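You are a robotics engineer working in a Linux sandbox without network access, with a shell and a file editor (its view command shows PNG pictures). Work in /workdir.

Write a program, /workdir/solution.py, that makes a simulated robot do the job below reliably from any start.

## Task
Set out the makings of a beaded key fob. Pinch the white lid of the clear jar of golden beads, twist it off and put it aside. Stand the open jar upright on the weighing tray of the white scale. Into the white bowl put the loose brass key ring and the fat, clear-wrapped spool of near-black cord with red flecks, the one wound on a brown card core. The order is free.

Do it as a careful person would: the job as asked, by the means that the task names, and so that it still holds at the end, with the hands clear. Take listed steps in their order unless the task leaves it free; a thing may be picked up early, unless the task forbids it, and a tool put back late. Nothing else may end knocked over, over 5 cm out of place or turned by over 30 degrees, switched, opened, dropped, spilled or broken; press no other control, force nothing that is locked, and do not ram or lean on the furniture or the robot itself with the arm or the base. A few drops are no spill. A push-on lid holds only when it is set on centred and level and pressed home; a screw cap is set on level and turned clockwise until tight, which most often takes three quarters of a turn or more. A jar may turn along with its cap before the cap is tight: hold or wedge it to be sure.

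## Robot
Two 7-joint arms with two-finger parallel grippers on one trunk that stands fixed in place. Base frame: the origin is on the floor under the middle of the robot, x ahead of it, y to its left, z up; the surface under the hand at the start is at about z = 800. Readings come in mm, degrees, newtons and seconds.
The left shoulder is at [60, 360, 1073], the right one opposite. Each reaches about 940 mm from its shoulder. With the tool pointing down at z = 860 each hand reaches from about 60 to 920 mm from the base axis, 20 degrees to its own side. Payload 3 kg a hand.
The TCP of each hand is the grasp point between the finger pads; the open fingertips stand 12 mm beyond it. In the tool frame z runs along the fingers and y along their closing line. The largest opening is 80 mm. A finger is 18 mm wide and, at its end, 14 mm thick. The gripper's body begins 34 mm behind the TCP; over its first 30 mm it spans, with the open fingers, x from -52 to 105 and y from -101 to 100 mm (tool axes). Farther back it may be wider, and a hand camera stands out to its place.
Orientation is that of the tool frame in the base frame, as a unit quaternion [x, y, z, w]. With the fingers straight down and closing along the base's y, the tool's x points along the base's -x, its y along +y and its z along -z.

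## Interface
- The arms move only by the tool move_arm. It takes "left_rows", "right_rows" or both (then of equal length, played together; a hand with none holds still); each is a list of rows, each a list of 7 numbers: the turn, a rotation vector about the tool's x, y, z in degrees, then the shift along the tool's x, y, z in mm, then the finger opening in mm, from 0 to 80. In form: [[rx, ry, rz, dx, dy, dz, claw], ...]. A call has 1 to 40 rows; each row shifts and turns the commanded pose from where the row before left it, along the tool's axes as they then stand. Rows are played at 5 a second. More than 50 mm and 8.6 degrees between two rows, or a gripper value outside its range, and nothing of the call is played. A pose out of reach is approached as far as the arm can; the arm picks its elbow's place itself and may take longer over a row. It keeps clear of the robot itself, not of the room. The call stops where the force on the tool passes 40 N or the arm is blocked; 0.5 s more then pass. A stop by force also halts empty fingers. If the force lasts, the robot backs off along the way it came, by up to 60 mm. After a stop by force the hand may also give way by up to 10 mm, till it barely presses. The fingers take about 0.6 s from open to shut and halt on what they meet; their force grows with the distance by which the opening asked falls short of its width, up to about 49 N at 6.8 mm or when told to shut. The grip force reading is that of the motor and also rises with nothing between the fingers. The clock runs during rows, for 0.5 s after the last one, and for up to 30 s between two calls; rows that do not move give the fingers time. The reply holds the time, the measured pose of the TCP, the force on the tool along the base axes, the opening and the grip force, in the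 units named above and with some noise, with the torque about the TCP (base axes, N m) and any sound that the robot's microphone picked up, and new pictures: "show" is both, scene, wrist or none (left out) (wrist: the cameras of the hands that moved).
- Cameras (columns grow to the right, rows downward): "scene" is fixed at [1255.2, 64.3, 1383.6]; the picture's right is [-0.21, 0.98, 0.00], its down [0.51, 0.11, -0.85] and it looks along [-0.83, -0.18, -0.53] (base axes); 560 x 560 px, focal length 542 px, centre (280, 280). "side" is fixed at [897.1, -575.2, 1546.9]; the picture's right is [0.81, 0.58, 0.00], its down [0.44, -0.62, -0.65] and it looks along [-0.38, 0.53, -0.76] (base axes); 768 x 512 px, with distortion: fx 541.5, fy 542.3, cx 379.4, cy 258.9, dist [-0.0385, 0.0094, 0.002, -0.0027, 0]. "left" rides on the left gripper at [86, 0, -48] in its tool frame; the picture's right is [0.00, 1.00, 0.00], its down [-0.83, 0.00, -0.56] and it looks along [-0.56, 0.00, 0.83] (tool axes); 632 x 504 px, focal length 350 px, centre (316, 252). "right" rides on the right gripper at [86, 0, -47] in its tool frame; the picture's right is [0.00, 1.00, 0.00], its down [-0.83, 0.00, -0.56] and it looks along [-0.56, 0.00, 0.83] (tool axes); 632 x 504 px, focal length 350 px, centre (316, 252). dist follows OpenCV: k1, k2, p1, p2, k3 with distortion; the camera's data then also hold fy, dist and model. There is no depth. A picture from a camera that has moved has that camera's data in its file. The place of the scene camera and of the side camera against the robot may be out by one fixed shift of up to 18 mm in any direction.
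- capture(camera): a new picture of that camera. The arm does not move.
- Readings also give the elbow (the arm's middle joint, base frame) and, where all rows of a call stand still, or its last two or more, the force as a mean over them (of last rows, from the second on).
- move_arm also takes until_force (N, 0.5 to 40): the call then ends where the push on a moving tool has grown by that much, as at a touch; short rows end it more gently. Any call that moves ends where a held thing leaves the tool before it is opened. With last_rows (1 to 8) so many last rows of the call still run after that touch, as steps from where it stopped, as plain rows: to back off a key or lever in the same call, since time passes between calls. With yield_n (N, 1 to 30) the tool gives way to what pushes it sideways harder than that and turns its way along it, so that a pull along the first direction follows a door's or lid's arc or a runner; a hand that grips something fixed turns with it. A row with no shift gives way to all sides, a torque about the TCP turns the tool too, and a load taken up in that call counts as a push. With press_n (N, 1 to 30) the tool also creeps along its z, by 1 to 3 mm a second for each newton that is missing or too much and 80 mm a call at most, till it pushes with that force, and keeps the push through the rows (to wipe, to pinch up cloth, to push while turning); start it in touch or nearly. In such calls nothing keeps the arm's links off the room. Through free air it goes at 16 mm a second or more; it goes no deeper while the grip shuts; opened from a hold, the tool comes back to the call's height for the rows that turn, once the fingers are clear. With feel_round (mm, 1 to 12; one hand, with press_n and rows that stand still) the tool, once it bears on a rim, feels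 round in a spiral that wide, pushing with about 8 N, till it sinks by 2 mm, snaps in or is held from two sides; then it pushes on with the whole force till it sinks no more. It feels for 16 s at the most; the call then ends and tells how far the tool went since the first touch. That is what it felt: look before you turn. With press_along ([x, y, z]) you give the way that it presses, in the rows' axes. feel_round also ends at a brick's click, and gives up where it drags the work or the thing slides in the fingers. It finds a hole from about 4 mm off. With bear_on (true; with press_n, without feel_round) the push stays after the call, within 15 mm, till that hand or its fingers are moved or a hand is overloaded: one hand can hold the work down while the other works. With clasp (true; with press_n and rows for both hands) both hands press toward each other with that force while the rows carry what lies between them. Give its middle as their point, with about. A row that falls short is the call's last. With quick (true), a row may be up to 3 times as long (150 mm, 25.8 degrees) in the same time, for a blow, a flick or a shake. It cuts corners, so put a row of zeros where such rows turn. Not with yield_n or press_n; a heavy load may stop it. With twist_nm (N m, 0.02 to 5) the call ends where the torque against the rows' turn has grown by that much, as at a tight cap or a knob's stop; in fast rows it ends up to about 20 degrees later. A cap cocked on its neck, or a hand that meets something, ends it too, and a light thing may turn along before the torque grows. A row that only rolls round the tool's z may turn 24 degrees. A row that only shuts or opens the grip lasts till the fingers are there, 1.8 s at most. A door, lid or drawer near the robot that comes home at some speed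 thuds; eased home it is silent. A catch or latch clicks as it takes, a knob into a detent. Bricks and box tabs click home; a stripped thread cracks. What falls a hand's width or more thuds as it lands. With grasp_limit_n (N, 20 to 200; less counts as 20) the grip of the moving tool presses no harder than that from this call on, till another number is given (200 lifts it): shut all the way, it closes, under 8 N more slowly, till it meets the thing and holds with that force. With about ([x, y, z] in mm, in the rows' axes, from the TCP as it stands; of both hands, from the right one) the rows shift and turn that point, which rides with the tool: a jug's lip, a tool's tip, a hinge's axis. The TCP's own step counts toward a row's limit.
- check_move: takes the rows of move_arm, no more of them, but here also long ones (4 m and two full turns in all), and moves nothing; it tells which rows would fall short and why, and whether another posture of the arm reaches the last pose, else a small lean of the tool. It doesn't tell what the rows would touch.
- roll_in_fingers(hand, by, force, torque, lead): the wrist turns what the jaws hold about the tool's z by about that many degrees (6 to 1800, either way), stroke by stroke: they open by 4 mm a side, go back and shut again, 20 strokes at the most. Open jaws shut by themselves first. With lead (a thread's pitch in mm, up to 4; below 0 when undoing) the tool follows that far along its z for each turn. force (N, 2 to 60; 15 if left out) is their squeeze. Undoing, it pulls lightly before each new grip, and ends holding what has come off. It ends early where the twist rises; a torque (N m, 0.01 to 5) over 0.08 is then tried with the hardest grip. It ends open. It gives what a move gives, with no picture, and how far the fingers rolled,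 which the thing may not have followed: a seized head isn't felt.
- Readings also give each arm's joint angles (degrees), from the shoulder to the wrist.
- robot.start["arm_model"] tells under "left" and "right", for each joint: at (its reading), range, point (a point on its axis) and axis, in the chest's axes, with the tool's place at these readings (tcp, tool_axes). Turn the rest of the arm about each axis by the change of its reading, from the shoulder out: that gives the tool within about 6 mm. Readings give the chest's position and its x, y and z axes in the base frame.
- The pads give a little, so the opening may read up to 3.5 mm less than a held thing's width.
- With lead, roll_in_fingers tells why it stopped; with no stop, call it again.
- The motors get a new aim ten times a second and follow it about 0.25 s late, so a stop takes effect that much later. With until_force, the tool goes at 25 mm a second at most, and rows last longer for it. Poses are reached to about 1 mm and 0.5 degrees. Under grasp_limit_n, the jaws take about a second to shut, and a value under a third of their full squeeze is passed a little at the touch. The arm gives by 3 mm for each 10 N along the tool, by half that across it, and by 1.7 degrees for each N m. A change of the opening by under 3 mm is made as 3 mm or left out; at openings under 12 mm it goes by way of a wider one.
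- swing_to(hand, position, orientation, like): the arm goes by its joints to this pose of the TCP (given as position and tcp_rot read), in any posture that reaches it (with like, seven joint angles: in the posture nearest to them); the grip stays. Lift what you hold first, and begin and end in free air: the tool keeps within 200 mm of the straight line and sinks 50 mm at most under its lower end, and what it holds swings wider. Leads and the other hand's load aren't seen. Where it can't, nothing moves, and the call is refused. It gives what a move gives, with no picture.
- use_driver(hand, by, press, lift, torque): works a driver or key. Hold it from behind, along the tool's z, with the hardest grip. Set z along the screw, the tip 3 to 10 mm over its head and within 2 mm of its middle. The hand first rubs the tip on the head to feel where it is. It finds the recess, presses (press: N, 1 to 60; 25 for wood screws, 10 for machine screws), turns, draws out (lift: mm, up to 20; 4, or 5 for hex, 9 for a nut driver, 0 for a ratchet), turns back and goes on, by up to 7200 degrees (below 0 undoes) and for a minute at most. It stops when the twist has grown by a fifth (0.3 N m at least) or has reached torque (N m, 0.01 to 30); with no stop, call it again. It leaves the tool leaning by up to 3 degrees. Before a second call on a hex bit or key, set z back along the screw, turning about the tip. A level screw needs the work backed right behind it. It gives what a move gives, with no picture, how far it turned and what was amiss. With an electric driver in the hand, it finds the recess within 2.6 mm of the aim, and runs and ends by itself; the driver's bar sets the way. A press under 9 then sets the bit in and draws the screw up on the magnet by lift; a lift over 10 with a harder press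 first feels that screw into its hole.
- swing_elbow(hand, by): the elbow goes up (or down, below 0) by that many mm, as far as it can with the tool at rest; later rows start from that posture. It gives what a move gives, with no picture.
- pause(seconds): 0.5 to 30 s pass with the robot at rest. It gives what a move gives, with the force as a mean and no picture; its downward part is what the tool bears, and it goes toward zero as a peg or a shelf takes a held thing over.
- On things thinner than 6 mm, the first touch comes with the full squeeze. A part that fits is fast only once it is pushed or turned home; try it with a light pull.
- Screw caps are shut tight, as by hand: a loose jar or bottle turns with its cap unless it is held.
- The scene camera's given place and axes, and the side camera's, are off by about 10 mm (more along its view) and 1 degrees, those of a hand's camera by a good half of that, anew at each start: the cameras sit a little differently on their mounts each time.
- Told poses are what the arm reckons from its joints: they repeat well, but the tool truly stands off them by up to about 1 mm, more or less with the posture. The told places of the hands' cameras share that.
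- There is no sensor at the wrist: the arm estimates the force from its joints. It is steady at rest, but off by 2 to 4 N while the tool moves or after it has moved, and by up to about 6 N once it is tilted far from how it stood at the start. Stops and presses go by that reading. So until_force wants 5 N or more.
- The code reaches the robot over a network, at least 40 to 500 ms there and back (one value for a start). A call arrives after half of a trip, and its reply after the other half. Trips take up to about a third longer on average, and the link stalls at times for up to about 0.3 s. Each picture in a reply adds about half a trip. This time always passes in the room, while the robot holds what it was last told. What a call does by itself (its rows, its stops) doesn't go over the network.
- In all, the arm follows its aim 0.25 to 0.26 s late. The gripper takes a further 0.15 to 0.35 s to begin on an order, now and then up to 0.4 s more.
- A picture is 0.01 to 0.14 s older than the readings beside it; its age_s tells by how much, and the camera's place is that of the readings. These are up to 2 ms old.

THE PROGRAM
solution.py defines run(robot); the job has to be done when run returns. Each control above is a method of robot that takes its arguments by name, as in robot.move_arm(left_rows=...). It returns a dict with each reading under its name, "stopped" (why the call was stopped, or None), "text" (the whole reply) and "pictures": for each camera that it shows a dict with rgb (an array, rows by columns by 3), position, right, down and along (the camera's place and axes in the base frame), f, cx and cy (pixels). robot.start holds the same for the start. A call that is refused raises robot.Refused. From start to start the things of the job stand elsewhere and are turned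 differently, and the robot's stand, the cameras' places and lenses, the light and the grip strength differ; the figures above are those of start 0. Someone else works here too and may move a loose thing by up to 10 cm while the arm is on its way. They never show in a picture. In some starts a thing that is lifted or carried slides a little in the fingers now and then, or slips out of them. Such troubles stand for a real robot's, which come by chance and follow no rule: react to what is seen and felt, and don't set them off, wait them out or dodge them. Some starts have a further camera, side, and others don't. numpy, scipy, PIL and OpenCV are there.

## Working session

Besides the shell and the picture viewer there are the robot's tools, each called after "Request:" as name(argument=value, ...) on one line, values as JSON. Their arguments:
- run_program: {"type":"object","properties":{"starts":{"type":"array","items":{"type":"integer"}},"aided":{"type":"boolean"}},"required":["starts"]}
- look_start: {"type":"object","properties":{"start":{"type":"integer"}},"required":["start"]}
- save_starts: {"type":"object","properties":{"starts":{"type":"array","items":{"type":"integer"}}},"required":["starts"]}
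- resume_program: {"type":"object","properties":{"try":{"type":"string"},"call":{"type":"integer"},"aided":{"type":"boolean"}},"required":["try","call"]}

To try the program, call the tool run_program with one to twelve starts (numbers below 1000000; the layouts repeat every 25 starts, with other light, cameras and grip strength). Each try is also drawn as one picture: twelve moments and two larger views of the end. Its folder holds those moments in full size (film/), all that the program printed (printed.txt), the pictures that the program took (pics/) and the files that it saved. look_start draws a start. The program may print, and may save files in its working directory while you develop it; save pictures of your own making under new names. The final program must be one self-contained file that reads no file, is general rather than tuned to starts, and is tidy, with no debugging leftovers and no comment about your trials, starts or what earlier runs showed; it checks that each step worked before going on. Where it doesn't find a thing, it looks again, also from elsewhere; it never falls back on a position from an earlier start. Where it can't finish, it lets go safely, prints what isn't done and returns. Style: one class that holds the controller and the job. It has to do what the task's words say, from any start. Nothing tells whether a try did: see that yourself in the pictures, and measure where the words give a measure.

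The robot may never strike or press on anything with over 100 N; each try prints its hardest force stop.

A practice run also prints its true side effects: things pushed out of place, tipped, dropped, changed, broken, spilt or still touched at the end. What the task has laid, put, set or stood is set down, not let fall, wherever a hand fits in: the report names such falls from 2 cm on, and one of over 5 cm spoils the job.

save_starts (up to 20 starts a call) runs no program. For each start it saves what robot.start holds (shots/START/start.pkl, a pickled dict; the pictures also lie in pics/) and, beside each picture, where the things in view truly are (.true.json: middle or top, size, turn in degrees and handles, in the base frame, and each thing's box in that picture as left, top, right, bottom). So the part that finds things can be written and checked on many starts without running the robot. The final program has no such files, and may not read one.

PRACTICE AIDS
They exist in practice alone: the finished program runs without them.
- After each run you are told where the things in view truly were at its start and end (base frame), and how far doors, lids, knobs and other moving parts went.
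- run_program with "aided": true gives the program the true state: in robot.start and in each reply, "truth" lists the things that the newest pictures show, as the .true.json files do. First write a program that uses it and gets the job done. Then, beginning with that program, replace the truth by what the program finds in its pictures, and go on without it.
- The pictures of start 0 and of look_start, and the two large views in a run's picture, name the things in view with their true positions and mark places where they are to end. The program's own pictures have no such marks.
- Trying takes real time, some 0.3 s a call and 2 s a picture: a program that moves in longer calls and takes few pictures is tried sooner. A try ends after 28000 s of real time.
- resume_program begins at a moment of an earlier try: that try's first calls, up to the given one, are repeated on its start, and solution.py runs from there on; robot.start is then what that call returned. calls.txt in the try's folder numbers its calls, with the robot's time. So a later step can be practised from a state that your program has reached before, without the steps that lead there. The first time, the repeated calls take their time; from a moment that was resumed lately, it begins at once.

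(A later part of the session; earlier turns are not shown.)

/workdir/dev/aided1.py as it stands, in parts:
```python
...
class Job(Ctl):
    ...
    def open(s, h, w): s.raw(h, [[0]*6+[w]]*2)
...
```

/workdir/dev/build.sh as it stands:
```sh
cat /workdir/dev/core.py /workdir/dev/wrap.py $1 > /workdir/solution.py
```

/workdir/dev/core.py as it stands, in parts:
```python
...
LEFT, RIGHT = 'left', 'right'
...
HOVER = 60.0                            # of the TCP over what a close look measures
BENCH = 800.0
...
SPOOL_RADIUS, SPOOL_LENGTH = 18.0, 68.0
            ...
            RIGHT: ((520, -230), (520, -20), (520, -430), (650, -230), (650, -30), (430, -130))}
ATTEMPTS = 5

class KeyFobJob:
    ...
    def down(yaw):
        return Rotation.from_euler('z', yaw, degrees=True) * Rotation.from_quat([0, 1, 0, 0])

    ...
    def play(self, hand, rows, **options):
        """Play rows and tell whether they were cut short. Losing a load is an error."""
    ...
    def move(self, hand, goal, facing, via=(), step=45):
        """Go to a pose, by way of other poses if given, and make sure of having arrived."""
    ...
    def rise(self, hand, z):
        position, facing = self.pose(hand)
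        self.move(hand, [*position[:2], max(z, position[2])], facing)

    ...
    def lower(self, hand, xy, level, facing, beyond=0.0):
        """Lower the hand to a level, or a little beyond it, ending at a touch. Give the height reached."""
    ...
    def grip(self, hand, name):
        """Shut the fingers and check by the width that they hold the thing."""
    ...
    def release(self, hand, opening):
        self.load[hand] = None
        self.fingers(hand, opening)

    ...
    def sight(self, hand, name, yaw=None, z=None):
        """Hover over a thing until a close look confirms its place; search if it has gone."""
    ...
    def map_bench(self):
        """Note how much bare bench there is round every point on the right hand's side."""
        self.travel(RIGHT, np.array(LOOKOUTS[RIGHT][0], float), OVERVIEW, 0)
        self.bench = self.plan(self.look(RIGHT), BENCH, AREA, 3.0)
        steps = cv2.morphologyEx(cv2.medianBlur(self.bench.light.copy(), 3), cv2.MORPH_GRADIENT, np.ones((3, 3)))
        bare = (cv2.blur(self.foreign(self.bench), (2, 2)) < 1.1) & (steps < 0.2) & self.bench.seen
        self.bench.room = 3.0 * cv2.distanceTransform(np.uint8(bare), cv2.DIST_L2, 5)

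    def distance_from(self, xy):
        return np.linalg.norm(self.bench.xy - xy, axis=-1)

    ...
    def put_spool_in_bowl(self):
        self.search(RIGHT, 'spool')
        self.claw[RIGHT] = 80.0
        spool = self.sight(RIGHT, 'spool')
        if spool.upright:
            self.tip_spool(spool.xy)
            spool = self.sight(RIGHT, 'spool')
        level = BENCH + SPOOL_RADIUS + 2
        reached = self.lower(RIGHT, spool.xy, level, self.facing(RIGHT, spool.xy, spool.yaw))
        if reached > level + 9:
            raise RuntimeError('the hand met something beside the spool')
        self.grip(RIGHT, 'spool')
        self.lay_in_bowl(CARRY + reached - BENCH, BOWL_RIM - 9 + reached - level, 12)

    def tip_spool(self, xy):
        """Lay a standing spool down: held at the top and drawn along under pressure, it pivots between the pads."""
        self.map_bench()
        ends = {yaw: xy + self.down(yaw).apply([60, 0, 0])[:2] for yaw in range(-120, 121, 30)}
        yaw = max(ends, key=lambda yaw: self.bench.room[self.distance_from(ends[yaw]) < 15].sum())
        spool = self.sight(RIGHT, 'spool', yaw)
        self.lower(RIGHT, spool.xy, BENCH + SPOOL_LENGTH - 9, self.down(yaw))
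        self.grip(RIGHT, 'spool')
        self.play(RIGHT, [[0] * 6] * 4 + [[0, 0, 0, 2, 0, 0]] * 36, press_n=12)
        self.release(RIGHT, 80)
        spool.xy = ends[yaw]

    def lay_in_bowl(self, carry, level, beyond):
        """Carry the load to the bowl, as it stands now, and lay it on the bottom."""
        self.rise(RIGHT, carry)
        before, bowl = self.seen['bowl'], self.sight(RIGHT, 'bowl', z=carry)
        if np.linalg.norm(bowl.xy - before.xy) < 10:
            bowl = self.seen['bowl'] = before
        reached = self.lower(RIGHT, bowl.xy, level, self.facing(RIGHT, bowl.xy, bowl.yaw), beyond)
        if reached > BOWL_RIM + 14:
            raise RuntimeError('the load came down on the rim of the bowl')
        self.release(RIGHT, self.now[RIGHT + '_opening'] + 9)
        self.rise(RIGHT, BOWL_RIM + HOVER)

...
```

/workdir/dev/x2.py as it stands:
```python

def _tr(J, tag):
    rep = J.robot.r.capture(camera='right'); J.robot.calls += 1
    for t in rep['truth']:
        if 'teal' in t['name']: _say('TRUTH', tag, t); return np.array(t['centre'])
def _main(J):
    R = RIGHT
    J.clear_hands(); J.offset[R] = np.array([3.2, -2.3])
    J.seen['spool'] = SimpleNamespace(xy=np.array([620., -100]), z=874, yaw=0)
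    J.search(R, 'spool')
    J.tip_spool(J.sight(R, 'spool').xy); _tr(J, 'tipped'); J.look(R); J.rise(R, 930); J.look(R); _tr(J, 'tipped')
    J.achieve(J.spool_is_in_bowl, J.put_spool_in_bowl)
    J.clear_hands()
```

```bash
cd /workdir && cut -c1-220 runs/012_start8/log.txt
```

```text
#1 147.2 l clear_hands.release.fingers 2 [539.8, 220.7, 1130.3] [0, 0, 0] F [0.9, 1.1, 0.6] o 80.0 0.0 
#2 149.7 l park.travel.move 6 [440.1, 458.5, 1130.2] [0, 0, 0] F [-0.3, 0.1, 0.6] o 80.0 0.0 
#3 150.7 r clear_hands.release.fingers 2 [540.1, -229.9, 1130.0] [0, 0, 0] F [-0.6, -0.5, 0.3] o 80.0 0.0 
#4 152.6 r park.travel.move 6 [439.2, -480.4, 1129.8] [0, 0, 0] F [0.0, 1.1, 0.0] o 80.0 0.1 
#5 155.4 r search.travel.move 11 [519.6, -19.1, 1129.8] [0, 0, 0] F [-0.3, 0.1, 0.1] o 80.0 0.1 
#6 look r
      spot ['right', 'spool'] -> {'xy': [614.11, -132.4], 'z': 868.0, 'yaw': 0.0, 'upright': True} 
#7 157.6 r sight.travel.move 6 [615.4, -133.2, 927.4] [0, 0, 0] F [-1.0, 0.2, -0.7] o 80.0 0.1 
#8 look r
      spot ['right', 'spool'] -> {'xy': [611.09, -133.42], 'z': 868.0, 'yaw': 0.0, 'upright': True} 
#9 159.5 r map_bench.travel.move 6 [519.3, -229.8, 1129.8] [0, 0, 0] F [0.6, -0.1, -1.1] o 80.0 0.2 
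#10 look r
#11 161.8 r sight.travel.move 8 [610.8, -132.6, 928.3] [0, 0, -60] F [0.5, 0.5, 0.3] o 80.0 0.0 
#12 look r
      spot ['right', 'spool'] -> {'xy': [610.11, -135.39], 'z': 868.0, 'yaw': 0.0, 'upright': True} 
#13 165.7 r _main.tip_spool.lower 16 [609.8, -136.6, 859.5] [0, 0, -60] F [-0.5, 0.6, 0.0] o 80.0 0.0 
#14 167.3 r tip_spool.grip.fingers 2 [609.7, -136.6, 859.4] [0, 0, -60] F [-0.6, 0.6, 0.1] o 35.9 47.6 
#15 175.8 r run._main.tip_spool 40 [576.0, -74.5, 859.3] [0, 0, -60] F [1.2, -1.8, 10.4] o 35.9 47.8 
#16 177.9 r tip_spool.release.fingers 2 [576.0, -74.4, 859.5] [0, 0, -60] F [0.0, 0.6, 0.6] o 80.0 0.0 
TRUTH tipped {'name': 'wrapped red and teal spool', 'centre': [584.0, -74.0, 845.0], 'size': [56.0, 37.0, 90.0], 'yaw': 166.0, 'tilt': 180, 'foot_top_z': [800.0, 890.0]}
#18 look r
#19 179.1 r _main.rise.move 2 [573.7, -74.4, 922.6] [0, 0, -60] F [-0.7, 0.2, -1.7] o 80.0 0.1 
#20 179.8 r _main.rise.move 1 [576.6, -74.4, 930.9] [1, 0, -60] F [0.4, 0.0, -0.4] o 80.0 0.1 
#21 look r
TRUTH tipped {'name': 'wrapped red and teal spool', 'centre': [584.0, -74.0, 845.0], 'size': [56.0, 37.0, 90.0], 'yaw': 166.0, 'tilt': 180, 'foot_top_z': [800.0, 890.0]}
#23 182.2 r search.travel.move 8 [520.4, -230.4, 1128.9] [0, 0, 0] F [1.5, 0.7, -0.3] o 80.0 0.0 
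#24 look r
      spot ['right', 'bowl'] -> {'xy': [579.43, 40.31], 'z': 846.0, 'yaw': 0.0} 
#25 184.8 r sight.travel.move 9 [580.2, 39.9, 905.5] [0, 0, 0] F [0.2, -0.8, 0.4] o 80.0 0.0 
#26 look r
      spot ['right', 'bowl'] -> {'xy': [576.46, 46.22], 'z': 846.0, 'yaw': 0.0} 
      bowl_contents [] -> (0.11293859649122807, 0.0) 
#27 187.2 r search.travel.move 8 [429.1, -129.6, 1130.4] [0, 0, 0] F [-0.7, -0.2, -0.3] o 80.0 0.1 
#28 look r
      spot ['right', 'spool'] -> {'xy': [577.78, -74.23], 'z': 868.0, 'yaw': 0.0, 'upright': True} 
#29 189.1 r sight.travel.move 6 [578.2, -74.6, 928.9] [0, 0, 0] F [0.0, 0.9, 0.4] o 80.0 0.1 
#30 look r
      spot ['right', 'spool'] -> {'xy': [576.55, -72.35], 'z': 868.0, 'yaw': 0.0, 'upright': True} 
#31 191.0 r map_bench.travel.move 6 [520.5, -231.1, 1128.4] [0, 0, 0] F [0.1, -0.3, -0.2] o 80.0 0.0 
#32 look r
#33 194.7 r sight.travel.move 15 [576.5, -73.0, 927.2] [1, 0, 120] F [-0.7, -0.5, 0.3] o 80.0 0.0 
#34 look r
      spot ['right', 'spool'] -> {'xy': [574.48, -72.19], 'z': 868.0, 'yaw': 0.0, 'upright': True} 
#35 198.6 r put_spool_in_bowl.tip_spool.lower 16 [574.0, -73.1, 859.5] [0, 0, 120] F [0.1, 0.2, -0.5] o 80.0 0.0 
#36 200.2 r tip_spool.grip.fingers 2 [574.0, -73.2, 859.4] [0, 0, 120] F [0.0, 0.2, -0.4] o 35.9 47.9 
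#37 208.8 r achieve.put_spool_in_bowl.tip_spool 40 [610.6, -133.0, 859.5] [0, 0, 120] F [-2.0, 4.5, 11.2] o 35.9 48.3 
#38 210.9 r tip_spool.release.fingers 2 [610.4, -133.4, 859.7] [0, 0, 120] F [-0.1, 1.2, 0.1] o 79.6 0.1 
#39 214.5 r sight.travel.move 15 [606.0, -126.2, 922.6] [0, 0, 0] F [-0.2, 0.6, 0.4] o 79.6 0.0 
#40 215.3 r sight.travel.move 1 [606.7, -124.7, 927.7] [0, 0, 0] F [0.0, 0.3, 0.0] o 79.6 0.0 
#41 look r
      spot ['right', 'spool'] -> {'xy': [611.53, -133.21], 'z': 868.0, 'yaw': 0.0, 'upright': True} 
#42 216.2 r put_spool_in_bowl.lower.move 1 [611.2, -132.7, 927.8] [0, 0, 0] F [0.7, 0.2, 0.9] o 79.6 0.1 
#43 220.1 r achieve.put_spool_in_bowl.lower 23 [612.7, -133.4, 855.8] [0, 0, 0] F [-0.2, -0.9, 1.2] o 79.6 0.1 stopped in row 17 (right hand): the force on the tool changed by as much as was asked; the
#44 221.2 r achieve.put_spool_in_bowl.lower 9 [613.0, -132.4, 855.5] [0, 0, 0] F [0.1, 0.0, 1.8] o 79.6 0.0 stopped in row 2 (right hand): the force on the tool changed by as much as was asked; the 
PRINT Trouble: the hand met something beside the spool.
#45 222.9 l clear_hands.release.fingers 2 [439.8, 458.8, 1130.0] [0, 0, 0] F [0.4, 1.3, 1.5] o 80.0 0.0 
#46 223.9 r clear_hands.release.fingers 2 [612.0, -133.0, 855.7] [0, 0, 0] F [0.5, 0.6, 0.6] o 79.6 0.1 
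#47 225.1 r clear_hands.rise.move 3 [612.3, -133.0, 959.3] [0, 0, 0] F [-0.2, -0.5, -0.9] o 79.6 0.0 
#48 227.8 r park.travel.move 10 [440.3, -480.5, 1130.0] [0, 0, 0] F [-0.1, 0.7, 0.3] o 79.6 0.0 
#49 231.9 r sight.travel.move 14 [578.7, 45.8, 905.9] [0, 0, 0] F [-0.5, 0.0, -1.0] o 79.6 0.0 
#50 look r
      spot ['right', 'bowl'] -> {'xy': [576.47, 46.31], 'z': 846.0, 'yaw': 0.0} 
      bowl_contents [] -> (0.10964912280701754, 0.0) 
#51 235.0 r search.travel.move 8 [431.7, -129.6, 1130.8] [0, 0, 0] F [0.3, 0.3, 0.4] o 79.6 0.1 
#52 look r
      spot ['right', 'spool'] -> {'xy': [613.67, -134.2], 'z': 868.0, 'yaw': 0.0, 'upright': True} 
#53 237.9 r sight.travel.move 7 [612.7, -133.9, 928.5] [0, 0, 0] F [0.4, -0.3, 0.7] o 79.6 0.1 
#54 look r
      spot ['right', 'spool'] -> {'xy': [611.56, -133.15], 'z': 868.0, 'yaw': 0.0, 'upright': True} 
#55 239.8 r map_bench.travel.move 6 [519.5, -230.8, 1129.9] [0, 0, 0] F [-0.1, 0.3, 1.0] o 79.6 0.1 
#56 look r
#57 242.1 r sight.travel.move 8 [611.8, -132.9, 928.0] [0, 0, -60] F [-0.1, 0.2, 0.5] o 79.6 0.0 
#58 look r
      spot ['right', 'spool'] -> {'xy': [610.55, -134.17], 'z': 868.0, 'yaw': 0.0, 'upright': True} 
#59 246.0 r put_spool_in_bowl.tip_spool.lower 16 [610.4, -133.9, 858.5] [0, 0, -60] F [0.6, -0.3, -0.3] o 79.6 0.0 
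#60 247.6 r tip_spool.grip.fingers 2 [610.5, -133.9, 858.6] [0, 0, -60] F [0.5, -0.3, -0.3] o 35.9 47.7 
#61 256.1 r achieve.put_spool_in_bowl.tip_spool 40 [575.9, -72.7, 858.5] [0, 0, -60] F [1.2, -3.1, 10.4] o 35.9 47.9 
#62 258.5 r tip_spool.release.fingers 2 [575.9, -72.9, 858.7] [0, 0, -60] F [-0.6, -0.5, -0.8] o 79.6 0.0 
#63 260.6 r sight.travel.move 8 [579.5, -80.0, 921.6] [0, 0, 0] F [0.2, -0.2, 0.2] o 79.6 0.0 
#64 262.2 r sight.travel.move 1 [581.7, -81.6, 927.7] [0, 0, 0] F [-0.2, 0.1, -0.3] o 79.6 0.1 
#65 look r
      spot ['right', 'spool'] -> {'xy': [577.22, -73.13], 'z': 868.0, 'yaw': 0.0, 'upright': True} 
#66 263.3 r put_spool_in_bowl.lower.move 1 [577.5, -73.0, 927.9] [0, 0, 0] F [-0.3, -1.1, -1.0] o 79.6 0.1 
#67 267.2 r achieve.put_spool_in_bowl.lower 23 [578.5, -72.6, 855.9] [0, 0, 0] F [1.1, -0.8, 2.8] o 79.6 0.1 stopped in row 17 (right hand): the force on the tool changed by as much as was asked; the
#68 268.3 r achieve.put_spool_in_bowl.lower 9 [578.0, -72.5, 855.8] [0, 0, 0] F [0.7, 0.5, 1.6] o 79.6 0.0 stopped in row 2 (right hand): the force on the tool changed by as much as was asked; the 
PRINT Trouble: the hand met something beside the spool.
#69 269.3 l clear_hands.release.fingers 2 [439.9, 459.0, 1130.2] [0, 0, 0] F [0.0, 0.9, 1.7] o 80.0 0.1 
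#70 270.2 r clear_hands.release.fingers 2 [577.1, -73.0, 855.8] [0, 0, 0] F [0.1, 0.0, -0.3] o 79.6 0.1 
#71 271.4 r clear_hands.rise.move 3 [576.9, -72.9, 959.1] [0, 0, 0] F [0.3, 0.9, -0.6] o 79.6 0.0 
#72 274.2 r park.travel.move 11 [440.2, -480.1, 1130.6] [0, 0, 0] F [-1.1, -0.7, 0.3] o 79.6 0.1 
#73 277.5 r sight.travel.move 14 [576.5, 46.2, 904.5] [0, 0, 0] F [-0.1, 1.5, 0.2] o 79.6 0.0 
#74 look r
      spot ['right', 'bowl'] -> {'xy': [576.4, 46.37], 'z': 846.0, 'yaw': 0.0} 
      bowl_contents [] -> (0.11293859649122807, 0.0006944444444444445) 
#75 279.5 r search.travel.move 6 [519.9, -19.8, 1130.4] [0, 0, 0] F [0.1, -0.1, 0.1] o 79.6 0.1 
#76 look r
      spot ['right', 'spool'] -> {'xy': [580.26, -72.28], 'z': 868.0, 'yaw': 0.0, 'upright': True} 
#77 281.4 r sight.travel.move 5 [580.4, -73.0, 927.4] [0, 0, 0] F [0.2, 0.0, 0.0] o 79.6 0.1 
#78 look r
      spot ['right', 'spool'] -> {'xy': [577.03, -72.31], 'z': 868.0, 'yaw': 0.0, 'upright': True} 
#79 283.4 r map_bench.travel.move 6 [518.3, -230.2, 1130.0] [0, 0, 0] F [-0.2, -0.3, -0.4] o 79.6 0.0 
#80 look r
#81 287.1 r sight.travel.move 15 [578.9, -71.7, 928.4] [0, 0, 120] F [-0.6, 0.1, 0.1] o 79.6 0.0 
#82 look r
      spot ['right', 'spool'] -> {'xy': [575.56, -71.83], 'z': 868.0, 'yaw': 0.0, 'upright': True} 
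#83 288.2 r tip_spool.lower.move 1 [575.2, -72.4, 928.5] [0, 0, 120] F [-1.1, 0.8, 0.3] o 79.6 0.1 
#84 291.9 r put_spool_in_bowl.tip_spool.lower 16 [575.7, -71.8, 859.7] [0, 0, 120] F [-0.8, -0.3, 0.2] o 79.6 0.0 
#85 293.8 r tip_spool.grip.fingers 2 [575.7, -71.9, 859.6] [0, 0, 120] F [-0.8, -0.3, 0.2] o 35.9 48.0 
#86 302.4 r achieve.put_spool_in_bowl.tip_spool 40 [612.7, -132.8, 859.8] [0, 0, 120] F [-1.0, 2.3, 9.8] o 35.9 47.7 
#87 304.6 r tip_spool.release.fingers 2 [612.7, -132.9, 860.0] [0, 0, 120] F [-0.2, 0.1, 0.4] o 80.0 0.0 
#88 308.3 r sight.travel.move 16 [606.3, -125.6, 921.9] [0, 0, -1] F [0.3, -0.2, 0.6] o 80.0 0.2 
#89 309.1 r sight.travel.move 1 [607.4, -124.6, 927.8] [0, 0, 0] F [-0.2, 0.2, -0.4] o 80.0 0.0 
#90 look r
      spot ['right', 'spool'] -> {'xy': [613.13, -132.34], 'z': 868.0, 'yaw': 0.0, 'upright': True} 
#91 310.2 r put_spool_in_bowl.lower.move 1 [612.8, -131.6, 928.4] [0, 0, 0] F [-1.1, 0.0, 0.1] o 80.0 0.0 
#92 314.3 r achieve.put_spool_in_bowl.lower 24 [612.4, -131.7, 855.1] [0, 0, 0] F [-0.4, -0.1, 1.2] o 80.0 0.0 stopped in row 17 (right hand): the force on the tool changed by as much as was asked; the
#93 315.4 r achieve.put_spool_in_bowl.lower 9 [613.6, -131.7, 855.6] [0, 0, 0] F [0.8, 0.2, 3.4] o 80.0 0.0 stopped in row 2 (right hand): the force on the tool changed by as much as was asked; the 
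PRINT Trouble: the hand met something beside the spool.
#94 316.3 l clear_hands.release.fingers 2 [439.9, 459.1, 1130.2] [0, 0, 0] F [0.1, 0.1, 0.7] o 80.0 0.2 
#95 317.3 r clear_hands.release.fingers 2 [613.6, -131.7, 855.5] [0, 0, 0] F [0.6, 0.2, 3.6] o 80.0 0.1 
#96 318.4 r clear_hands.rise.move 3 [612.8, -131.8, 958.8] [0, 0, 0] F [0.5, 0.2, -0.5] o 80.0 0.2 
#97 321.0 r park.travel.move 10 [439.6, -478.9, 1130.5] [0, 0, 0] F [-0.5, 0.1, 1.1] o 80.0 0.0 
#98 324.5 r sight.travel.move 14 [579.1, 43.8, 902.5] [0, 0, 0] F [-0.8, 0.8, 0.1] o 80.0 0.0 
#99 325.3 r sight.travel.move 1 [577.0, 46.1, 906.4] [0, 0, 0] F [-0.8, 0.5, -0.1] o 80.0 0.1 
#100 look r
      spot ['right', 'bowl'] -> {'xy': [576.42, 46.41], 'z': 846.0, 'yaw': 0.0} 
      bowl_contents [] -> (0.1074561403508772, 0.0) 
#101 327.6 r search.travel.move 8 [428.6, -129.9, 1128.8] [0, 0, 0] F [-0.4, 0.7, -0.2] o 80.0 0.1 
#102 look r
      spot ['right', 'spool'] -> {'xy': [615.77, -134.22], 'z': 868.0, 'yaw': 0.0, 'upright': True} 
#103 329.8 r sight.travel.move 7 [615.7, -134.6, 927.6] [0, 0, 0] F [-0.1, 0.6, 1.1] o 80.0 0.0 
#104 look r
      spot ['right', 'spool'] -> {'xy': [613.63, -132.25], 'z': 868.0, 'yaw': 0.0, 'upright': True} 
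#105 331.7 r map_bench.travel.move 6 [518.7, -228.7, 1129.5] [0, 0, 0] F [-0.5, -0.2, -0.3] o 80.0 0.1 
#106 look r
#107 334.8 r sight.travel.move 12 [614.0, -133.2, 928.9] [0, 0, -90] F [-1.5, -0.1, 0.5] o 80.0 0.1 
#108 look r
      spot ['right', 'spool'] -> {'xy': [612.71, -135.1], 'z': 868.0, 'yaw': 0.0, 'upright': True} 
#109 338.7 r put_spool_in_bowl.tip_spool.lower 16 [612.8, -134.5, 858.3] [0, 0, -90] F [-0.4, 0.6, 0.5] o 80.0 0.2 
#110 340.2 r tip_spool.grip.fingers 2 [612.7, -134.6, 858.0] [0, 0, -90] F [-0.5, 0.4, 0.5] o 35.9 47.9 
#111 348.8 r achieve.put_spool_in_bowl.tip_spool 40 [615.0, -63.5, 857.9] [0, 0, -90] F [-1.6, -4.6, 13.1] o 35.9 47.9 
#112 350.9 r tip_spool.release.fingers 2 [615.0, -63.6, 858.1] [0, 0, -90] F [0.1, -0.7, -0.2] o 79.6 0.0 
#113 353.8 r sight.travel.move 12 [611.0, -70.8, 920.8] [0, 0, 0] F [-0.2, 0.2, 1.0] o 79.6 0.1 
#114 354.6 r sight.travel.move 1 [614.4, -73.2, 927.7] [0, 0, 0] F [0.0, 0.3, 0.0] o 79.6 0.1 
#115 look r
      spot ['right', 'spool'] -> {'xy': [616.4, -63.13], 'z': 868.0, 'yaw': 0.0, 'upright': True} 
#116 355.5 r put_spool_in_bowl.lower.move 1 [615.6, -62.7, 927.7] [0, 0, 0] F [1.4, 0.2, -0.1] o 79.6 0.1 
#117 359.3 r achieve.put_spool_in_bowl.lower 23 [616.7, -62.8, 855.5] [0, 0, 0] F [0.3, -0.6, 0.5] o 79.6 0.1 stopped in row 16 (right hand): the force on the tool changed by as much as was asked; the
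#118 360.4 r achieve.put_spool_in_bowl.lower 9 [617.9, -62.9, 855.8] [0, 0, 0] F [-0.8, -1.0, 2.3] o 79.6 0.2 stopped in row 2 (right hand): the force on the tool changed by as much as was asked; the 
PRINT Trouble: the hand met something beside the spool.
#119 361.3 l clear_hands.release.fingers 2 [439.9, 459.0, 1130.2] [0, 0, 0] F [1.2, 0.1, 0.3] o 80.0 0.1 
#120 362.3 r clear_hands.release.fingers 2 [617.5, -61.9, 855.6] [0, 0, 0] F [-0.3, -1.1, 3.1] o 79.6 0.0 
#121 363.5 r clear_hands.rise.move 3 [617.1, -62.9, 959.5] [0, 0, 0] F [-0.8, -0.1, 0.0] o 79.6 0.1 
#122 366.2 r park.travel.move 11 [440.9, -481.1, 1129.0] [0, 0, 0] F [-0.1, -0.1, 0.2] o 79.6 0.1 
#123 370.4 r sight.travel.move 14 [574.3, 47.2, 906.6] [0, 0, 0] F [-0.3, 0.0, 0.2] o 79.6 0.1 
#124 look r
      spot ['right', 'bowl'] -> {'xy': [576.37, 46.5], 'z': 846.0, 'yaw': 0.0} 
      bowl_contents [] -> (0.11293859649122807, 0.001388888888888889) 
#125 372.4 r search.travel.move 6 [520.1, -20.7, 1131.2] [0, 0, 0] F [-0.5, 0.9, 0.4] o 79.6 0.0 
#126 look r
      spot ['right', 'spool'] -> {'xy': [618.32, -61.79], 'z': 868.0, 'yaw': 0.0, 'upright': True} 
#127 375.2 r sight.travel.move 6 [617.0, -60.8, 925.9] [0, 0, 0] F [-0.6, 0.2, -0.4] o 79.6 0.2 
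#128 look r
      spot ['right', 'spool'] -> {'xy': [616.22, -61.76], 'z': 868.0, 'yaw': 0.0, 'upright': True} 
#129 377.5 r map_bench.travel.move 8 [519.5, -230.6, 1129.8] [0, 0, 0] F [0.1, 0.5, -0.2] o 79.6 0.2 
#130 look r
#131 380.5 r sight.travel.move 8 [616.9, -62.1, 927.9] [0, 0, 60] F [0.0, -0.4, 0.6] o 79.6 0.0 
#132 look r
      spot ['right', 'spool'] -> {'xy': [613.32, -64.64], 'z': 868.0, 'yaw': 0.0, 'upright': True} 
#133 382.2 r tip_spool.lower.move 1 [613.5, -65.1, 927.3] [0, 0, 60] F [-0.1, 0.4, 1.2] o 79.6 0.1 
#134 386.0 r put_spool_in_bowl.tip_spool.lower 16 [613.5, -64.8, 859.7] [0, 0, 60] F [-0.9, -0.2, 0.2] o 79.6 0.1 
#135 387.9 r tip_spool.grip.fingers 2 [613.6, -64.8, 859.8] [0, 0, 60] F [-1.0, -0.3, 0.3] o 55.4 47.4 
PRINT Trouble: the fingers closed to 55 mm, which is not the spool.
#136 388.9 l clear_hands.release.fingers 2 [439.7, 459.1, 1130.2] [0, 0, 0] F [-0.4, 1.3, 0.9] o 80.0 0.0 
#137 390.3 r clear_hands.release.fingers 2 [613.6, -64.9, 859.8] [0, 0, 60] F [-1.0, -0.2, 0.2] o 75.5 0.0 
#138 391.4 r clear_hands.rise.move 3 [613.7, -64.4, 960.3] [0, 0, 60] F [0.0, 0.2, 0.1] o 75.5 0.0 
#139 394.2 r park.travel.move 11 [439.9, -480.5, 1129.0] [1, 0, 0] F [0.4, 0.0, 0.9] o 80.0 0.1 
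#140 397.7 r sight.travel.move 14 [575.9, 44.7, 900.8] [-1, 0, 0] F [-0.4, 0.4, 0.5] o 80.0 0.0 
#141 398.4 r sight.travel.move 1 [577.0, 46.0, 906.4] [0, 0, 0] F [-0.8, 0.3, 0.0] o 80.0 0.0 
#142 look r
      spot ['right', 'bowl'] -> {'xy': [577.18, 46.51], 'z': 846.0, 'yaw': 0.0} 
      bowl_contents [] -> (0.1162280701754386, 0.002777777777777778) 
#143 399.7 l clear_hands.release.fingers 2 [439.6, 458.9, 1130.1] [0, 0, 0] F [0.1, 1.5, 0.3] o 80.0 0.1 
#144 400.6 r clear_hands.release.fingers 2 [577.0, 46.1, 906.3] [0, 0, 0] F [-0.7, 0.4, 0.0] o 80.0 0.1 
#145 401.6 r clear_hands.rise.move 2 [576.7, 46.1, 959.6] [0, 0, 0] F [0.1, 0.4, 0.0] o 80.0 0.0 
#146 404.8 r park.travel.move 13 [440.5, -480.8, 1129.0] [0, 0, 0] F [-0.8, 0.0, 1.3] o 80.0 0.1 
```

```bash
cd /workdir/dev && python3 - <<'EOF'
s=open('core.py').read()
a=s.index("    def tip_spool("); b=s.index("    def lay_in_bowl(")
s=s[:a]+'''    def tip_spool(self, xy):
        """Lay a standing spool down: held at the top, leant over and pressed, it pivots between the pads."""
        self.map_bench()
        ways = {yaw: self.down(yaw).apply([1, 0, 0])[:2] for yaw in range(-120, 121, 30)}
        yaw = max(ways, key=lambda yaw: self.bench.room[self.distance_from(xy + 60 * ways[yaw]) < 15].sum())
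        spool, level = self.sight(RIGHT, 'spool', yaw), BENCH + SPOOL_LENGTH - 6
        self.lower(RIGHT, spool.xy, level, self.down(yaw) * Rotation.from_euler('y', 30, degrees=True))
        self.grip(RIGHT, 'spool')
        self.move(RIGHT, [*(spool.xy + 20 * ways[yaw]), level + 6], self.down(yaw))
        self.play(RIGHT, [[0] * 6] * 4 + [[0, 0, 0, 1.4, 0, 0]] * 36, press_n=18)
        self.release(RIGHT, 80)
        spool.xy = spool.xy + 50 * ways[yaw]

'''+s[b:]
s=s.replace("""            self.tip_spool(spool.xy)
            spool = self.sight(RIGHT, 'spool')
""","""            return self.tip_spool(spool.xy)
""")
open('core.py','w').write(s)
EOF
sed -i 's/^ATTEMPTS = 5/ATTEMPTS = 6/' core.py; sed -i 's/    J.achieve(J.spool_is/    globals()["ATTEMPTS"] = 2; J.achieve(J.spool_is/' x2.py; sh build.sh /workdir/dev/x2.py
```

```text
(no output)
```

Request:
resume_program(try="008_start8", call=109, aided=true)

```text
start 8: the program ran to its end; ended at 223 s after 46 calls; force stops 0; side effects: none; picture: runs/013_start8/film.png
truly, at the start (base frame, mm): bead jar middle [697.0, -98.0, 846.0], turned 143.0 degrees; wrapped red and teal spool middle [711.0, -281.0, 818.0], turned -90.0 degrees; bead bowl top [575.0, 48.0, 807.0], turned -82.0 degrees; brass key ring middle [574.0, -74.0, 802.0], turned -93.0 degrees; bench scale pan top [678.0, 240.0, 818.0], turned -90.0 degrees; bench scale tare button middle [574.0, 185.0, 819.0], slid to -0.0 (shut 0.0, open 2.0); bench scale middle [660.0, 240.0, 809.0], turned -90.0 degrees; bead bowl middle [575.0, 48.0, 823.0], turned -82.0 degrees; wrapped lilac spool middle [827.0, 141.0, 814.0], turned 174.0 degrees; wrapped coral spool middle [838.0, 186.0, 814.0], turned 72.0 degrees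; bead jar lid middle [697.0, -98.0, 889.0], turned 143.0 degrees; wrapped ivory spool middle [854.0, 293.0, 814.0], turned 46.0 degrees; iceland blue cord spool middle [903.0, -2.0, 922.0], turned -90.0 degrees; blossom twin pack middle [885.0, 239.0, 814.0], turned -52.0 degrees; sea blue cord spool middle [932.0, -3.0, 956.0], turned -90.0 degrees; clear pack of orange cord middle [887.0, 114.0, 815.0], turned -90.0 degrees
truly, at the end (base frame, mm): bead jar middle [678.0, 240.0, 864.0], turned -58.0 degrees; wrapped red and teal spool middle [568.0, 55.0, 838.0], turned -89.0 degrees; bead bowl top [576.0, 48.0, 807.0], turned -82.0 degrees; brass key ring middle [576.0, 49.0, 809.0], turned 177.0 degrees; bench scale pan top [678.0, 240.0, 818.0], turned -90.0 degrees; order card middle [620.0, 670.0, 800.0], turned -94.0 degrees; bench scale tare button middle [574.0, 185.0, 819.0], slid to -0.0 (shut 0.0, open 2.0); bench scale middle [660.0, 240.0, 809.0], turned -90.0 degrees
truly, parts that move: bench scale tare button slides from 0 (shut) to 2 (open) mm: -0 at the start, -0 to -0 on the way, -0 at the end
```

```bash
cd /workdir && cut -c1-200 runs/013_start8/log.txt | sed -n '14,75p'
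```

```text
#12 look r
      spot ['right', 'spool'] -> {'xy': [610.11, -134.87], 'z': 868.0, 'yaw': 0.0, 'upright': True} 
#13 164.1 r tip_spool.lower.move 4 [610.3, -135.4, 927.4] [0, 30, -60] F [-0.5, -2.4, -0.1] o 80.0 0.0 
#14 167.7 r _main.tip_spool.lower 15 [610.5, -135.2, 864.2] [0, 30, -60] F [0.4, -1.5, 4.1] o 80.0 0.0 
#15 169.2 r tip_spool.grip.fingers 2 [610.9, -134.9, 864.3] [0, 30, -60] F [-1.8, -1.0, 4.2] o 35.8 48.2 
#16 171.1 r _main.tip_spool.move 6 [599.5, -117.5, 865.3] [0, 0, -60] F [-0.1, -0.8, -0.2] o 35.8 48.1 
#17 179.7 r run._main.tip_spool 40 [578.3, -74.7, 863.6] [0, -1, -60] F [2.9, -5.4, 18.0] o 35.8 48.0 
#18 181.9 r tip_spool.release.fingers 2 [578.3, -74.7, 863.9] [0, -1, -60] F [-0.5, 0.3, 1.7] o 80.0 0.1 
TRUTH tipped {'name': 'wrapped red and teal spool', 'centre': [591.0, -83.0, 850.0], 'size': [56.0, 37.0, 90.0], 'yaw': 170.0, 'tilt': 148, 'foot_top_z': [794.0, 905.0]}
#20 look r
#21 183.1 r _main.rise.move 2 [574.9, -74.8, 919.3] [0, 0, -60] F [-0.6, 0.8, 0.4] o 80.0 0.0 
#22 184.0 r _main.rise.move 1 [578.4, -74.7, 931.0] [0, -1, -60] F [-0.4, 1.5, -0.1] o 80.0 0.0 
#23 look r
TRUTH tipped {'name': 'wrapped red and teal spool', 'centre': [565.0, -54.0, 826.0], 'size': [56.0, 37.0, 90.0], 'yaw': -144.0, 'tilt': 90, 'foot_top_z': [793.0, 859.0]}
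#25 186.6 r search.travel.move 8 [519.7, -230.4, 1129.0] [0, 0, 0] F [0.3, 0.3, -0.4] o 80.0 0.1 
#26 look r
      spot ['right', 'bowl'] -> {'xy': [578.22, 40.28], 'z': 846.0, 'yaw': 0.0} 
#27 190.0 r sight.travel.move 9 [579.2, 40.1, 907.4] [0, 0, 0] F [0.0, 1.3, -0.3] o 80.0 0.1 
#28 look r
      spot ['right', 'bowl'] -> {'xy': [577.1, 46.31], 'z': 846.0, 'yaw': 0.0} 
      bowl_contents [] -> (0.1118421052631579, 0.0) 
#29 193.1 r search.travel.move 8 [431.1, -129.4, 1130.0] [0, 0, 0] F [-1.0, -0.1, 0.8] o 80.0 0.1 
#30 look r
      spot ['right', 'spool'] -> {'xy': [569.03, -52.35], 'z': 868.0, 'yaw': -50.0, 'upright': False, 'merit': 2.06} 
#31 196.4 r sight.travel.move 7 [568.6, -52.8, 927.6] [0, 0, -50] F [0.1, 0.2, -1.0] o 80.0 0.0 
#32 look r
      spot ['right', 'spool'] -> {'xy': [570.62, -61.17], 'z': 868.0, 'yaw': -55.0, 'upright': False, 'merit': 1.71} 
#33 198.2 r put_spool_in_bowl.lower.move 1 [570.6, -61.4, 927.2] [0, 0, -55] F [-0.3, 0.2, -0.2] o 80.0 0.2 
#34 203.7 r achieve.put_spool_in_bowl.lower 23 [571.0, -61.0, 823.0] [1, 0, -55] F [0.2, -0.3, 0.2] o 80.0 0.0 stopped in row 23 (right hand): the force on the tool changed by as much as was asked; th
#35 205.2 r put_spool_in_bowl.grip.fingers 2 [570.7, -61.3, 823.1] [0, 0, -55] F [0.2, -0.2, 0.4] o 35.6 47.7 
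#36 206.4 r lay_in_bowl.rise.move 3 [570.5, -61.8, 880.5] [0, 0, -55] F [-0.2, 0.4, 0.1] o 35.6 48.1 
#37 209.0 r sight.travel.move 10 [577.4, 46.3, 881.2] [0, 0, 0] F [0.4, -0.5, 0.7] o 35.6 47.4 
#38 look r
      spot ['right', 'bowl'] -> {'xy': [574.07, 47.22], 'z': 846.0, 'yaw': 0.0} 
#39 213.8 r put_spool_in_bowl.lay_in_bowl.lower 24 [577.2, 46.6, 838.0] [0, 0, 0] F [-1.7, -0.1, 1.8] o 35.6 47.5 stopped in row 20 (right hand): the force on the tool changed by as much as was asked;
#40 215.1 r lay_in_bowl.release.fingers 2 [577.1, 46.6, 837.9] [0, 0, 0] F [-0.8, 0.0, 0.6] o 44.6 0.1 
#41 216.1 r lay_in_bowl.rise.move 2 [577.1, 46.5, 905.6] [0, 0, 0] F [0.5, 0.5, 0.4] o 44.6 0.1 
#42 look r
      spot ['right', 'bowl'] -> {'xy': [577.08, 47.24], 'z': 846.0, 'yaw': 0.0} 
      bowl_contents [] -> (0.08662280701754387, 0.2361111111111111) 
#43 217.2 l clear_hands.release.fingers 2 [439.5, 459.4, 1130.0] [0, 0, 0] F [0.2, 0.4, 0.5] o 80.0 0.1 
#44 218.6 r clear_hands.release.fingers 2 [577.0, 46.4, 905.9] [0, 0, 0] F [0.7, 0.2, 0.8] o 64.6 0.1 
#45 219.6 r clear_hands.rise.move 2 [577.6, 45.9, 959.4] [0, 0, 0] F [0.2, 0.5, -0.7] o 64.6 0.1 
#46 222.9 r park.travel.move 13 [440.2, -480.9, 1129.9] [0, 0, 0] F [0.5, 0.7, -0.2] o 79.6 0.1 
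```

```bash
cd /workdir/dev && python3 - <<'EOF'
s=open('core.py').read()
a=s.index("    def tip_spool("); b=s.index("    def lay_in_bowl(")
s=s[:a]+'''    def tip_spool(self, xy):
        """Lay a standing spool down toward free bench: take it with the hand leaning one way, and lean the other."""
        self.map_bench()
        ways = {yaw: self.down(yaw).apply([1, 0, 0])[:2] for yaw in range(-120, 121, 30)}
        yaw = max(ways, key=lambda yaw: self.bench.room[self.distance_from(xy + 80 * ways[yaw]) < 30].sum())
        before, after = (self.down(yaw) * Rotation.from_euler('y', lean, degrees=True) for lean in (35, -30))
        spool, level = self.sight(RIGHT, 'spool', yaw), BENCH + SPOOL_LENGTH - 6
        self.lower(RIGHT, spool.xy, level, before)
        self.grip(RIGHT, 'spool')
        self.rise(RIGHT, level + 8)
        spool.xy = spool.xy + 50 * ways[yaw]
        self.lower(RIGHT, spool.xy, level - 20, after, beyond=10)
        self.release(RIGHT, 80)
        self.rise(RIGHT, level + HOVER)

'''+s[b:]
open('core.py','w').write(s)
EOF
sh build.sh /workdir/dev/x2.py
```

```text
(no output)
```

Request:
resume_program(try="008_start8", call=109, aided=true)

```text
start 8: the program ran to its end; ended at 218 s after 48 calls; force stops 0; side effects: none; picture: runs/014_start8/film.png
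truly, at the start (base frame, mm): bead jar middle [697.0, -98.0, 846.0], turned 143.0 degrees; wrapped red and teal spool middle [711.0, -281.0, 818.0], turned -90.0 degrees; bead bowl top [575.0, 48.0, 807.0], turned -82.0 degrees; brass key ring middle [574.0, -74.0, 802.0], turned -93.0 degrees; bench scale pan top [678.0, 240.0, 818.0], turned -90.0 degrees; bench scale tare button middle [574.0, 185.0, 819.0], slid to -0.0 (shut 0.0, open 2.0); bench scale middle [660.0, 240.0, 809.0], turned -90.0 degrees; bead bowl middle [575.0, 48.0, 823.0], turned -82.0 degrees; wrapped lilac spool middle [827.0, 141.0, 814.0], turned 174.0 degrees; wrapped coral spool middle [838.0, 186.0, 814.0], turned 72.0 degrees; bead jar lid middle [697.0, -98.0, 889.0], turned 143.0 degrees; wrapped ivory spool middle [854.0, 293.0, 814.0], turned 46.0 degrees; iceland blue cord spool middle [903.0, -2.0, 922.0], turned -90.0 degrees; blossom twin pack middle [885.0, 239.0, 814.0], turned -52.0 degrees; sea blue cord spool middle [932.0, -3.0, 956.0], turned -90.0 degrees; clear pack of orange cord middle [887.0, 114.0, 815.0], turned -90.0 degrees
truly, at the end (base frame, mm): bead jar middle [678.0, 240.0, 864.0], turned -58.0 degrees; wrapped red and teal spool middle [565.0, 52.0, 844.0], turned -104.0 degrees; bead bowl top [560.0, 51.0, 807.0], turned -82.0 degrees; brass key ring middle [559.0, 51.0, 809.0], turned 177.0 degrees; bench scale pan top [678.0, 240.0, 818.0], turned -90.0 degrees; order card middle [620.0, 670.0, 800.0], turned -94.0 degrees; bench scale tare button middle [574.0, 185.0, 819.0], slid to -0.0 (shut 0.0, open 2.0); bench scale middle [660.0, 240.0, 809.0], turned -90.0 degrees
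truly, parts that move: bench scale tare button slides from 0 (shut) to 2 (open) mm: -0 at the start, -0 to -0 on the way, -0 at the end
```

```bash
cd /workdir && cut -c1-200 runs/014_start8/log.txt | sed -n '14,60p'
```

```text
#12 look r
      spot ['right', 'spool'] -> {'xy': [609.97, -135.51], 'z': 868.0, 'yaw': 0.0, 'upright': True} 
#13 164.6 r tip_spool.lower.move 5 [609.8, -136.5, 927.9] [0, 35, -90] F [-0.5, -0.5, -1.4] o 80.0 0.0 
#14 168.2 r _main.tip_spool.lower 15 [610.2, -134.7, 862.2] [0, 35, -90] F [-0.2, -0.8, 0.1] o 80.0 0.1 
#15 169.8 r tip_spool.grip.fingers 2 [610.2, -134.8, 862.2] [0, 35, -90] F [-0.2, -0.8, 0.1] o 35.8 48.4 
#16 170.5 r tip_spool.rise.move 1 [610.1, -134.9, 870.1] [0, 35, -90] F [0.3, -0.2, -1.8] o 35.8 48.1 
#17 173.3 r tip_spool.lower.move 11 [610.3, -85.7, 870.1] [0, -30, -90] F [-0.4, 0.6, -0.2] o 35.8 47.8 
#18 176.5 r _main.tip_spool.lower 21 [609.8, -84.6, 844.1] [0, -30, -90] F [-0.7, 1.2, 1.9] o 35.8 47.9 stopped in row 13 (right hand): the force on the tool changed by as much as was asked; the
#19 178.2 r tip_spool.release.fingers 2 [609.0, -84.6, 844.6] [0, -30, -90] F [-0.4, 1.6, 2.5] o 80.0 0.0 
#20 179.2 r tip_spool.rise.move 2 [609.8, -84.8, 921.4] [0, -30, -90] F [-1.1, 1.0, -0.5] o 80.0 0.0 
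TRUTH tipped {'name': 'wrapped red and teal spool', 'centre': [590.0, -96.0, 828.0], 'size': [56.0, 37.0, 90.0], 'yaw': -11.0, 'tilt': 90, 'foot_top_z': [798.0, 858.0]}
#22 look r
#23 180.2 r _main.rise.move 1 [609.5, -85.0, 930.1] [0, -30, -90] F [-1.7, 0.7, 0.5] o 80.0 0.1 
#24 look r
TRUTH tipped {'name': 'wrapped red and teal spool', 'centre': [590.0, -96.0, 828.0], 'size': [56.0, 37.0, 90.0], 'yaw': -11.0, 'tilt': 90, 'foot_top_z': [798.0, 858.0]}
#26 183.4 r search.travel.move 12 [520.4, -229.2, 1129.1] [0, 0, 0] F [0.1, -0.2, 0.1] o 80.0 0.1 
#27 look r
      spot ['right', 'bowl'] -> {'xy': [570.37, 44.02], 'z': 846.0, 'yaw': 0.0} 
#28 185.9 r sight.travel.move 9 [571.9, 42.6, 906.9] [0, 0, 0] F [-0.8, 0.5, 1.0] o 80.0 0.0 
#29 look r
      spot ['right', 'bowl'] -> {'xy': [568.27, 50.01], 'z': 846.0, 'yaw': 0.0} 
      bowl_contents [] -> (0.11842105263157894, 0.0) 
#30 187.9 r search.travel.move 6 [519.2, -20.2, 1129.7] [0, 0, 0] F [-0.1, 0.8, -0.2] o 80.0 0.1 
#31 look r
      spot ['right', 'spool'] -> {'xy': [601.12, -104.15], 'z': 868.0, 'yaw': 80.0, 'upright': False, 'merit': 1.9} 
#32 190.9 r sight.travel.move 11 [600.7, -103.8, 927.7] [0, 0, 81] F [-0.5, 0.3, 0.8] o 80.0 0.0 
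#33 look r
      spot ['right', 'spool'] -> {'xy': [596.25, -93.3], 'z': 868.0, 'yaw': 80.0, 'upright': False, 'merit': 1.83} 
#34 191.9 r put_spool_in_bowl.lower.move 1 [597.4, -94.2, 928.9] [0, 0, 80] F [-0.3, 0.4, 0.3] o 80.0 0.1 
#35 197.3 r achieve.put_spool_in_bowl.lower 24 [595.4, -93.5, 819.6] [0, 0, 80] F [-0.2, -0.4, 1.2] o 80.0 0.0 
#36 198.9 r put_spool_in_bowl.grip.fingers 2 [595.4, -93.5, 819.5] [0, 0, 80] F [-0.3, -0.4, 1.1] o 35.9 47.8 
#37 200.1 r lay_in_bowl.rise.move 3 [595.5, -93.4, 878.5] [0, 0, 80] F [0.6, -0.4, -0.6] o 35.6 47.4 
#38 203.4 r sight.travel.move 14 [568.6, 49.8, 876.4] [0, 0, 0] F [0.9, 0.1, -1.2] o 35.8 48.1 
#39 look r
      spot ['right', 'bowl'] -> {'xy': [565.2, 50.87], 'z': 846.0, 'yaw': 0.0} 
#40 207.1 r put_spool_in_bowl.lay_in_bowl.lower 24 [569.2, 50.0, 838.9] [0, 0, 0] F [0.0, 0.1, 2.2] o 35.8 47.7 stopped in row 15 (right hand): the force on the tool changed by as much as was asked; t
#41 208.5 r lay_in_bowl.release.fingers 2 [568.8, 49.9, 838.6] [0, 0, 0] F [0.4, 0.1, 0.8] o 44.8 0.0 
#42 209.5 r lay_in_bowl.rise.move 2 [568.5, 49.8, 906.1] [0, 0, 0] F [0.0, 0.3, -0.2] o 44.8 0.0 
#43 look r
      spot ['right', 'bowl'] -> {'xy': [560.39, 49.1], 'z': 846.0, 'yaw': 0.0} 
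      bowl_contents [] -> (0.01864035087719298, 0.49027777777777776) 
#44 211.3 l clear_hands.release.fingers 2 [439.7, 459.0, 1130.0] [0, 0, 0] F [-0.3, 0.7, 0.2] o 80.0 0.0 
#45 212.9 r clear_hands.release.fingers 2 [568.4, 49.8, 906.0] [0, 0, 0] F [-0.6, 0.4, -0.2] o 64.7 0.0 
#46 213.9 r clear_hands.rise.move 2 [568.5, 49.9, 959.9] [0, 0, 0] F [0.4, -0.1, 0.4] o 64.7 0.0 
#47 217.1 r park.travel.move 13 [436.2, -479.3, 1129.7] [0, -1, 0] F [-0.3, 0.3, -0.8] o 79.7 0.1 
#48 217.8 r park.travel.move 1 [440.5, -480.5, 1129.5] [0, 0, 0] F [-0.1, 0.0, -0.1] o 79.7 0.2 
```

```bash
cd /workdir/dev; python3 vw.py 014_start8:22,31,33,39,43 013_start8:42
```

```text
(no output)
```

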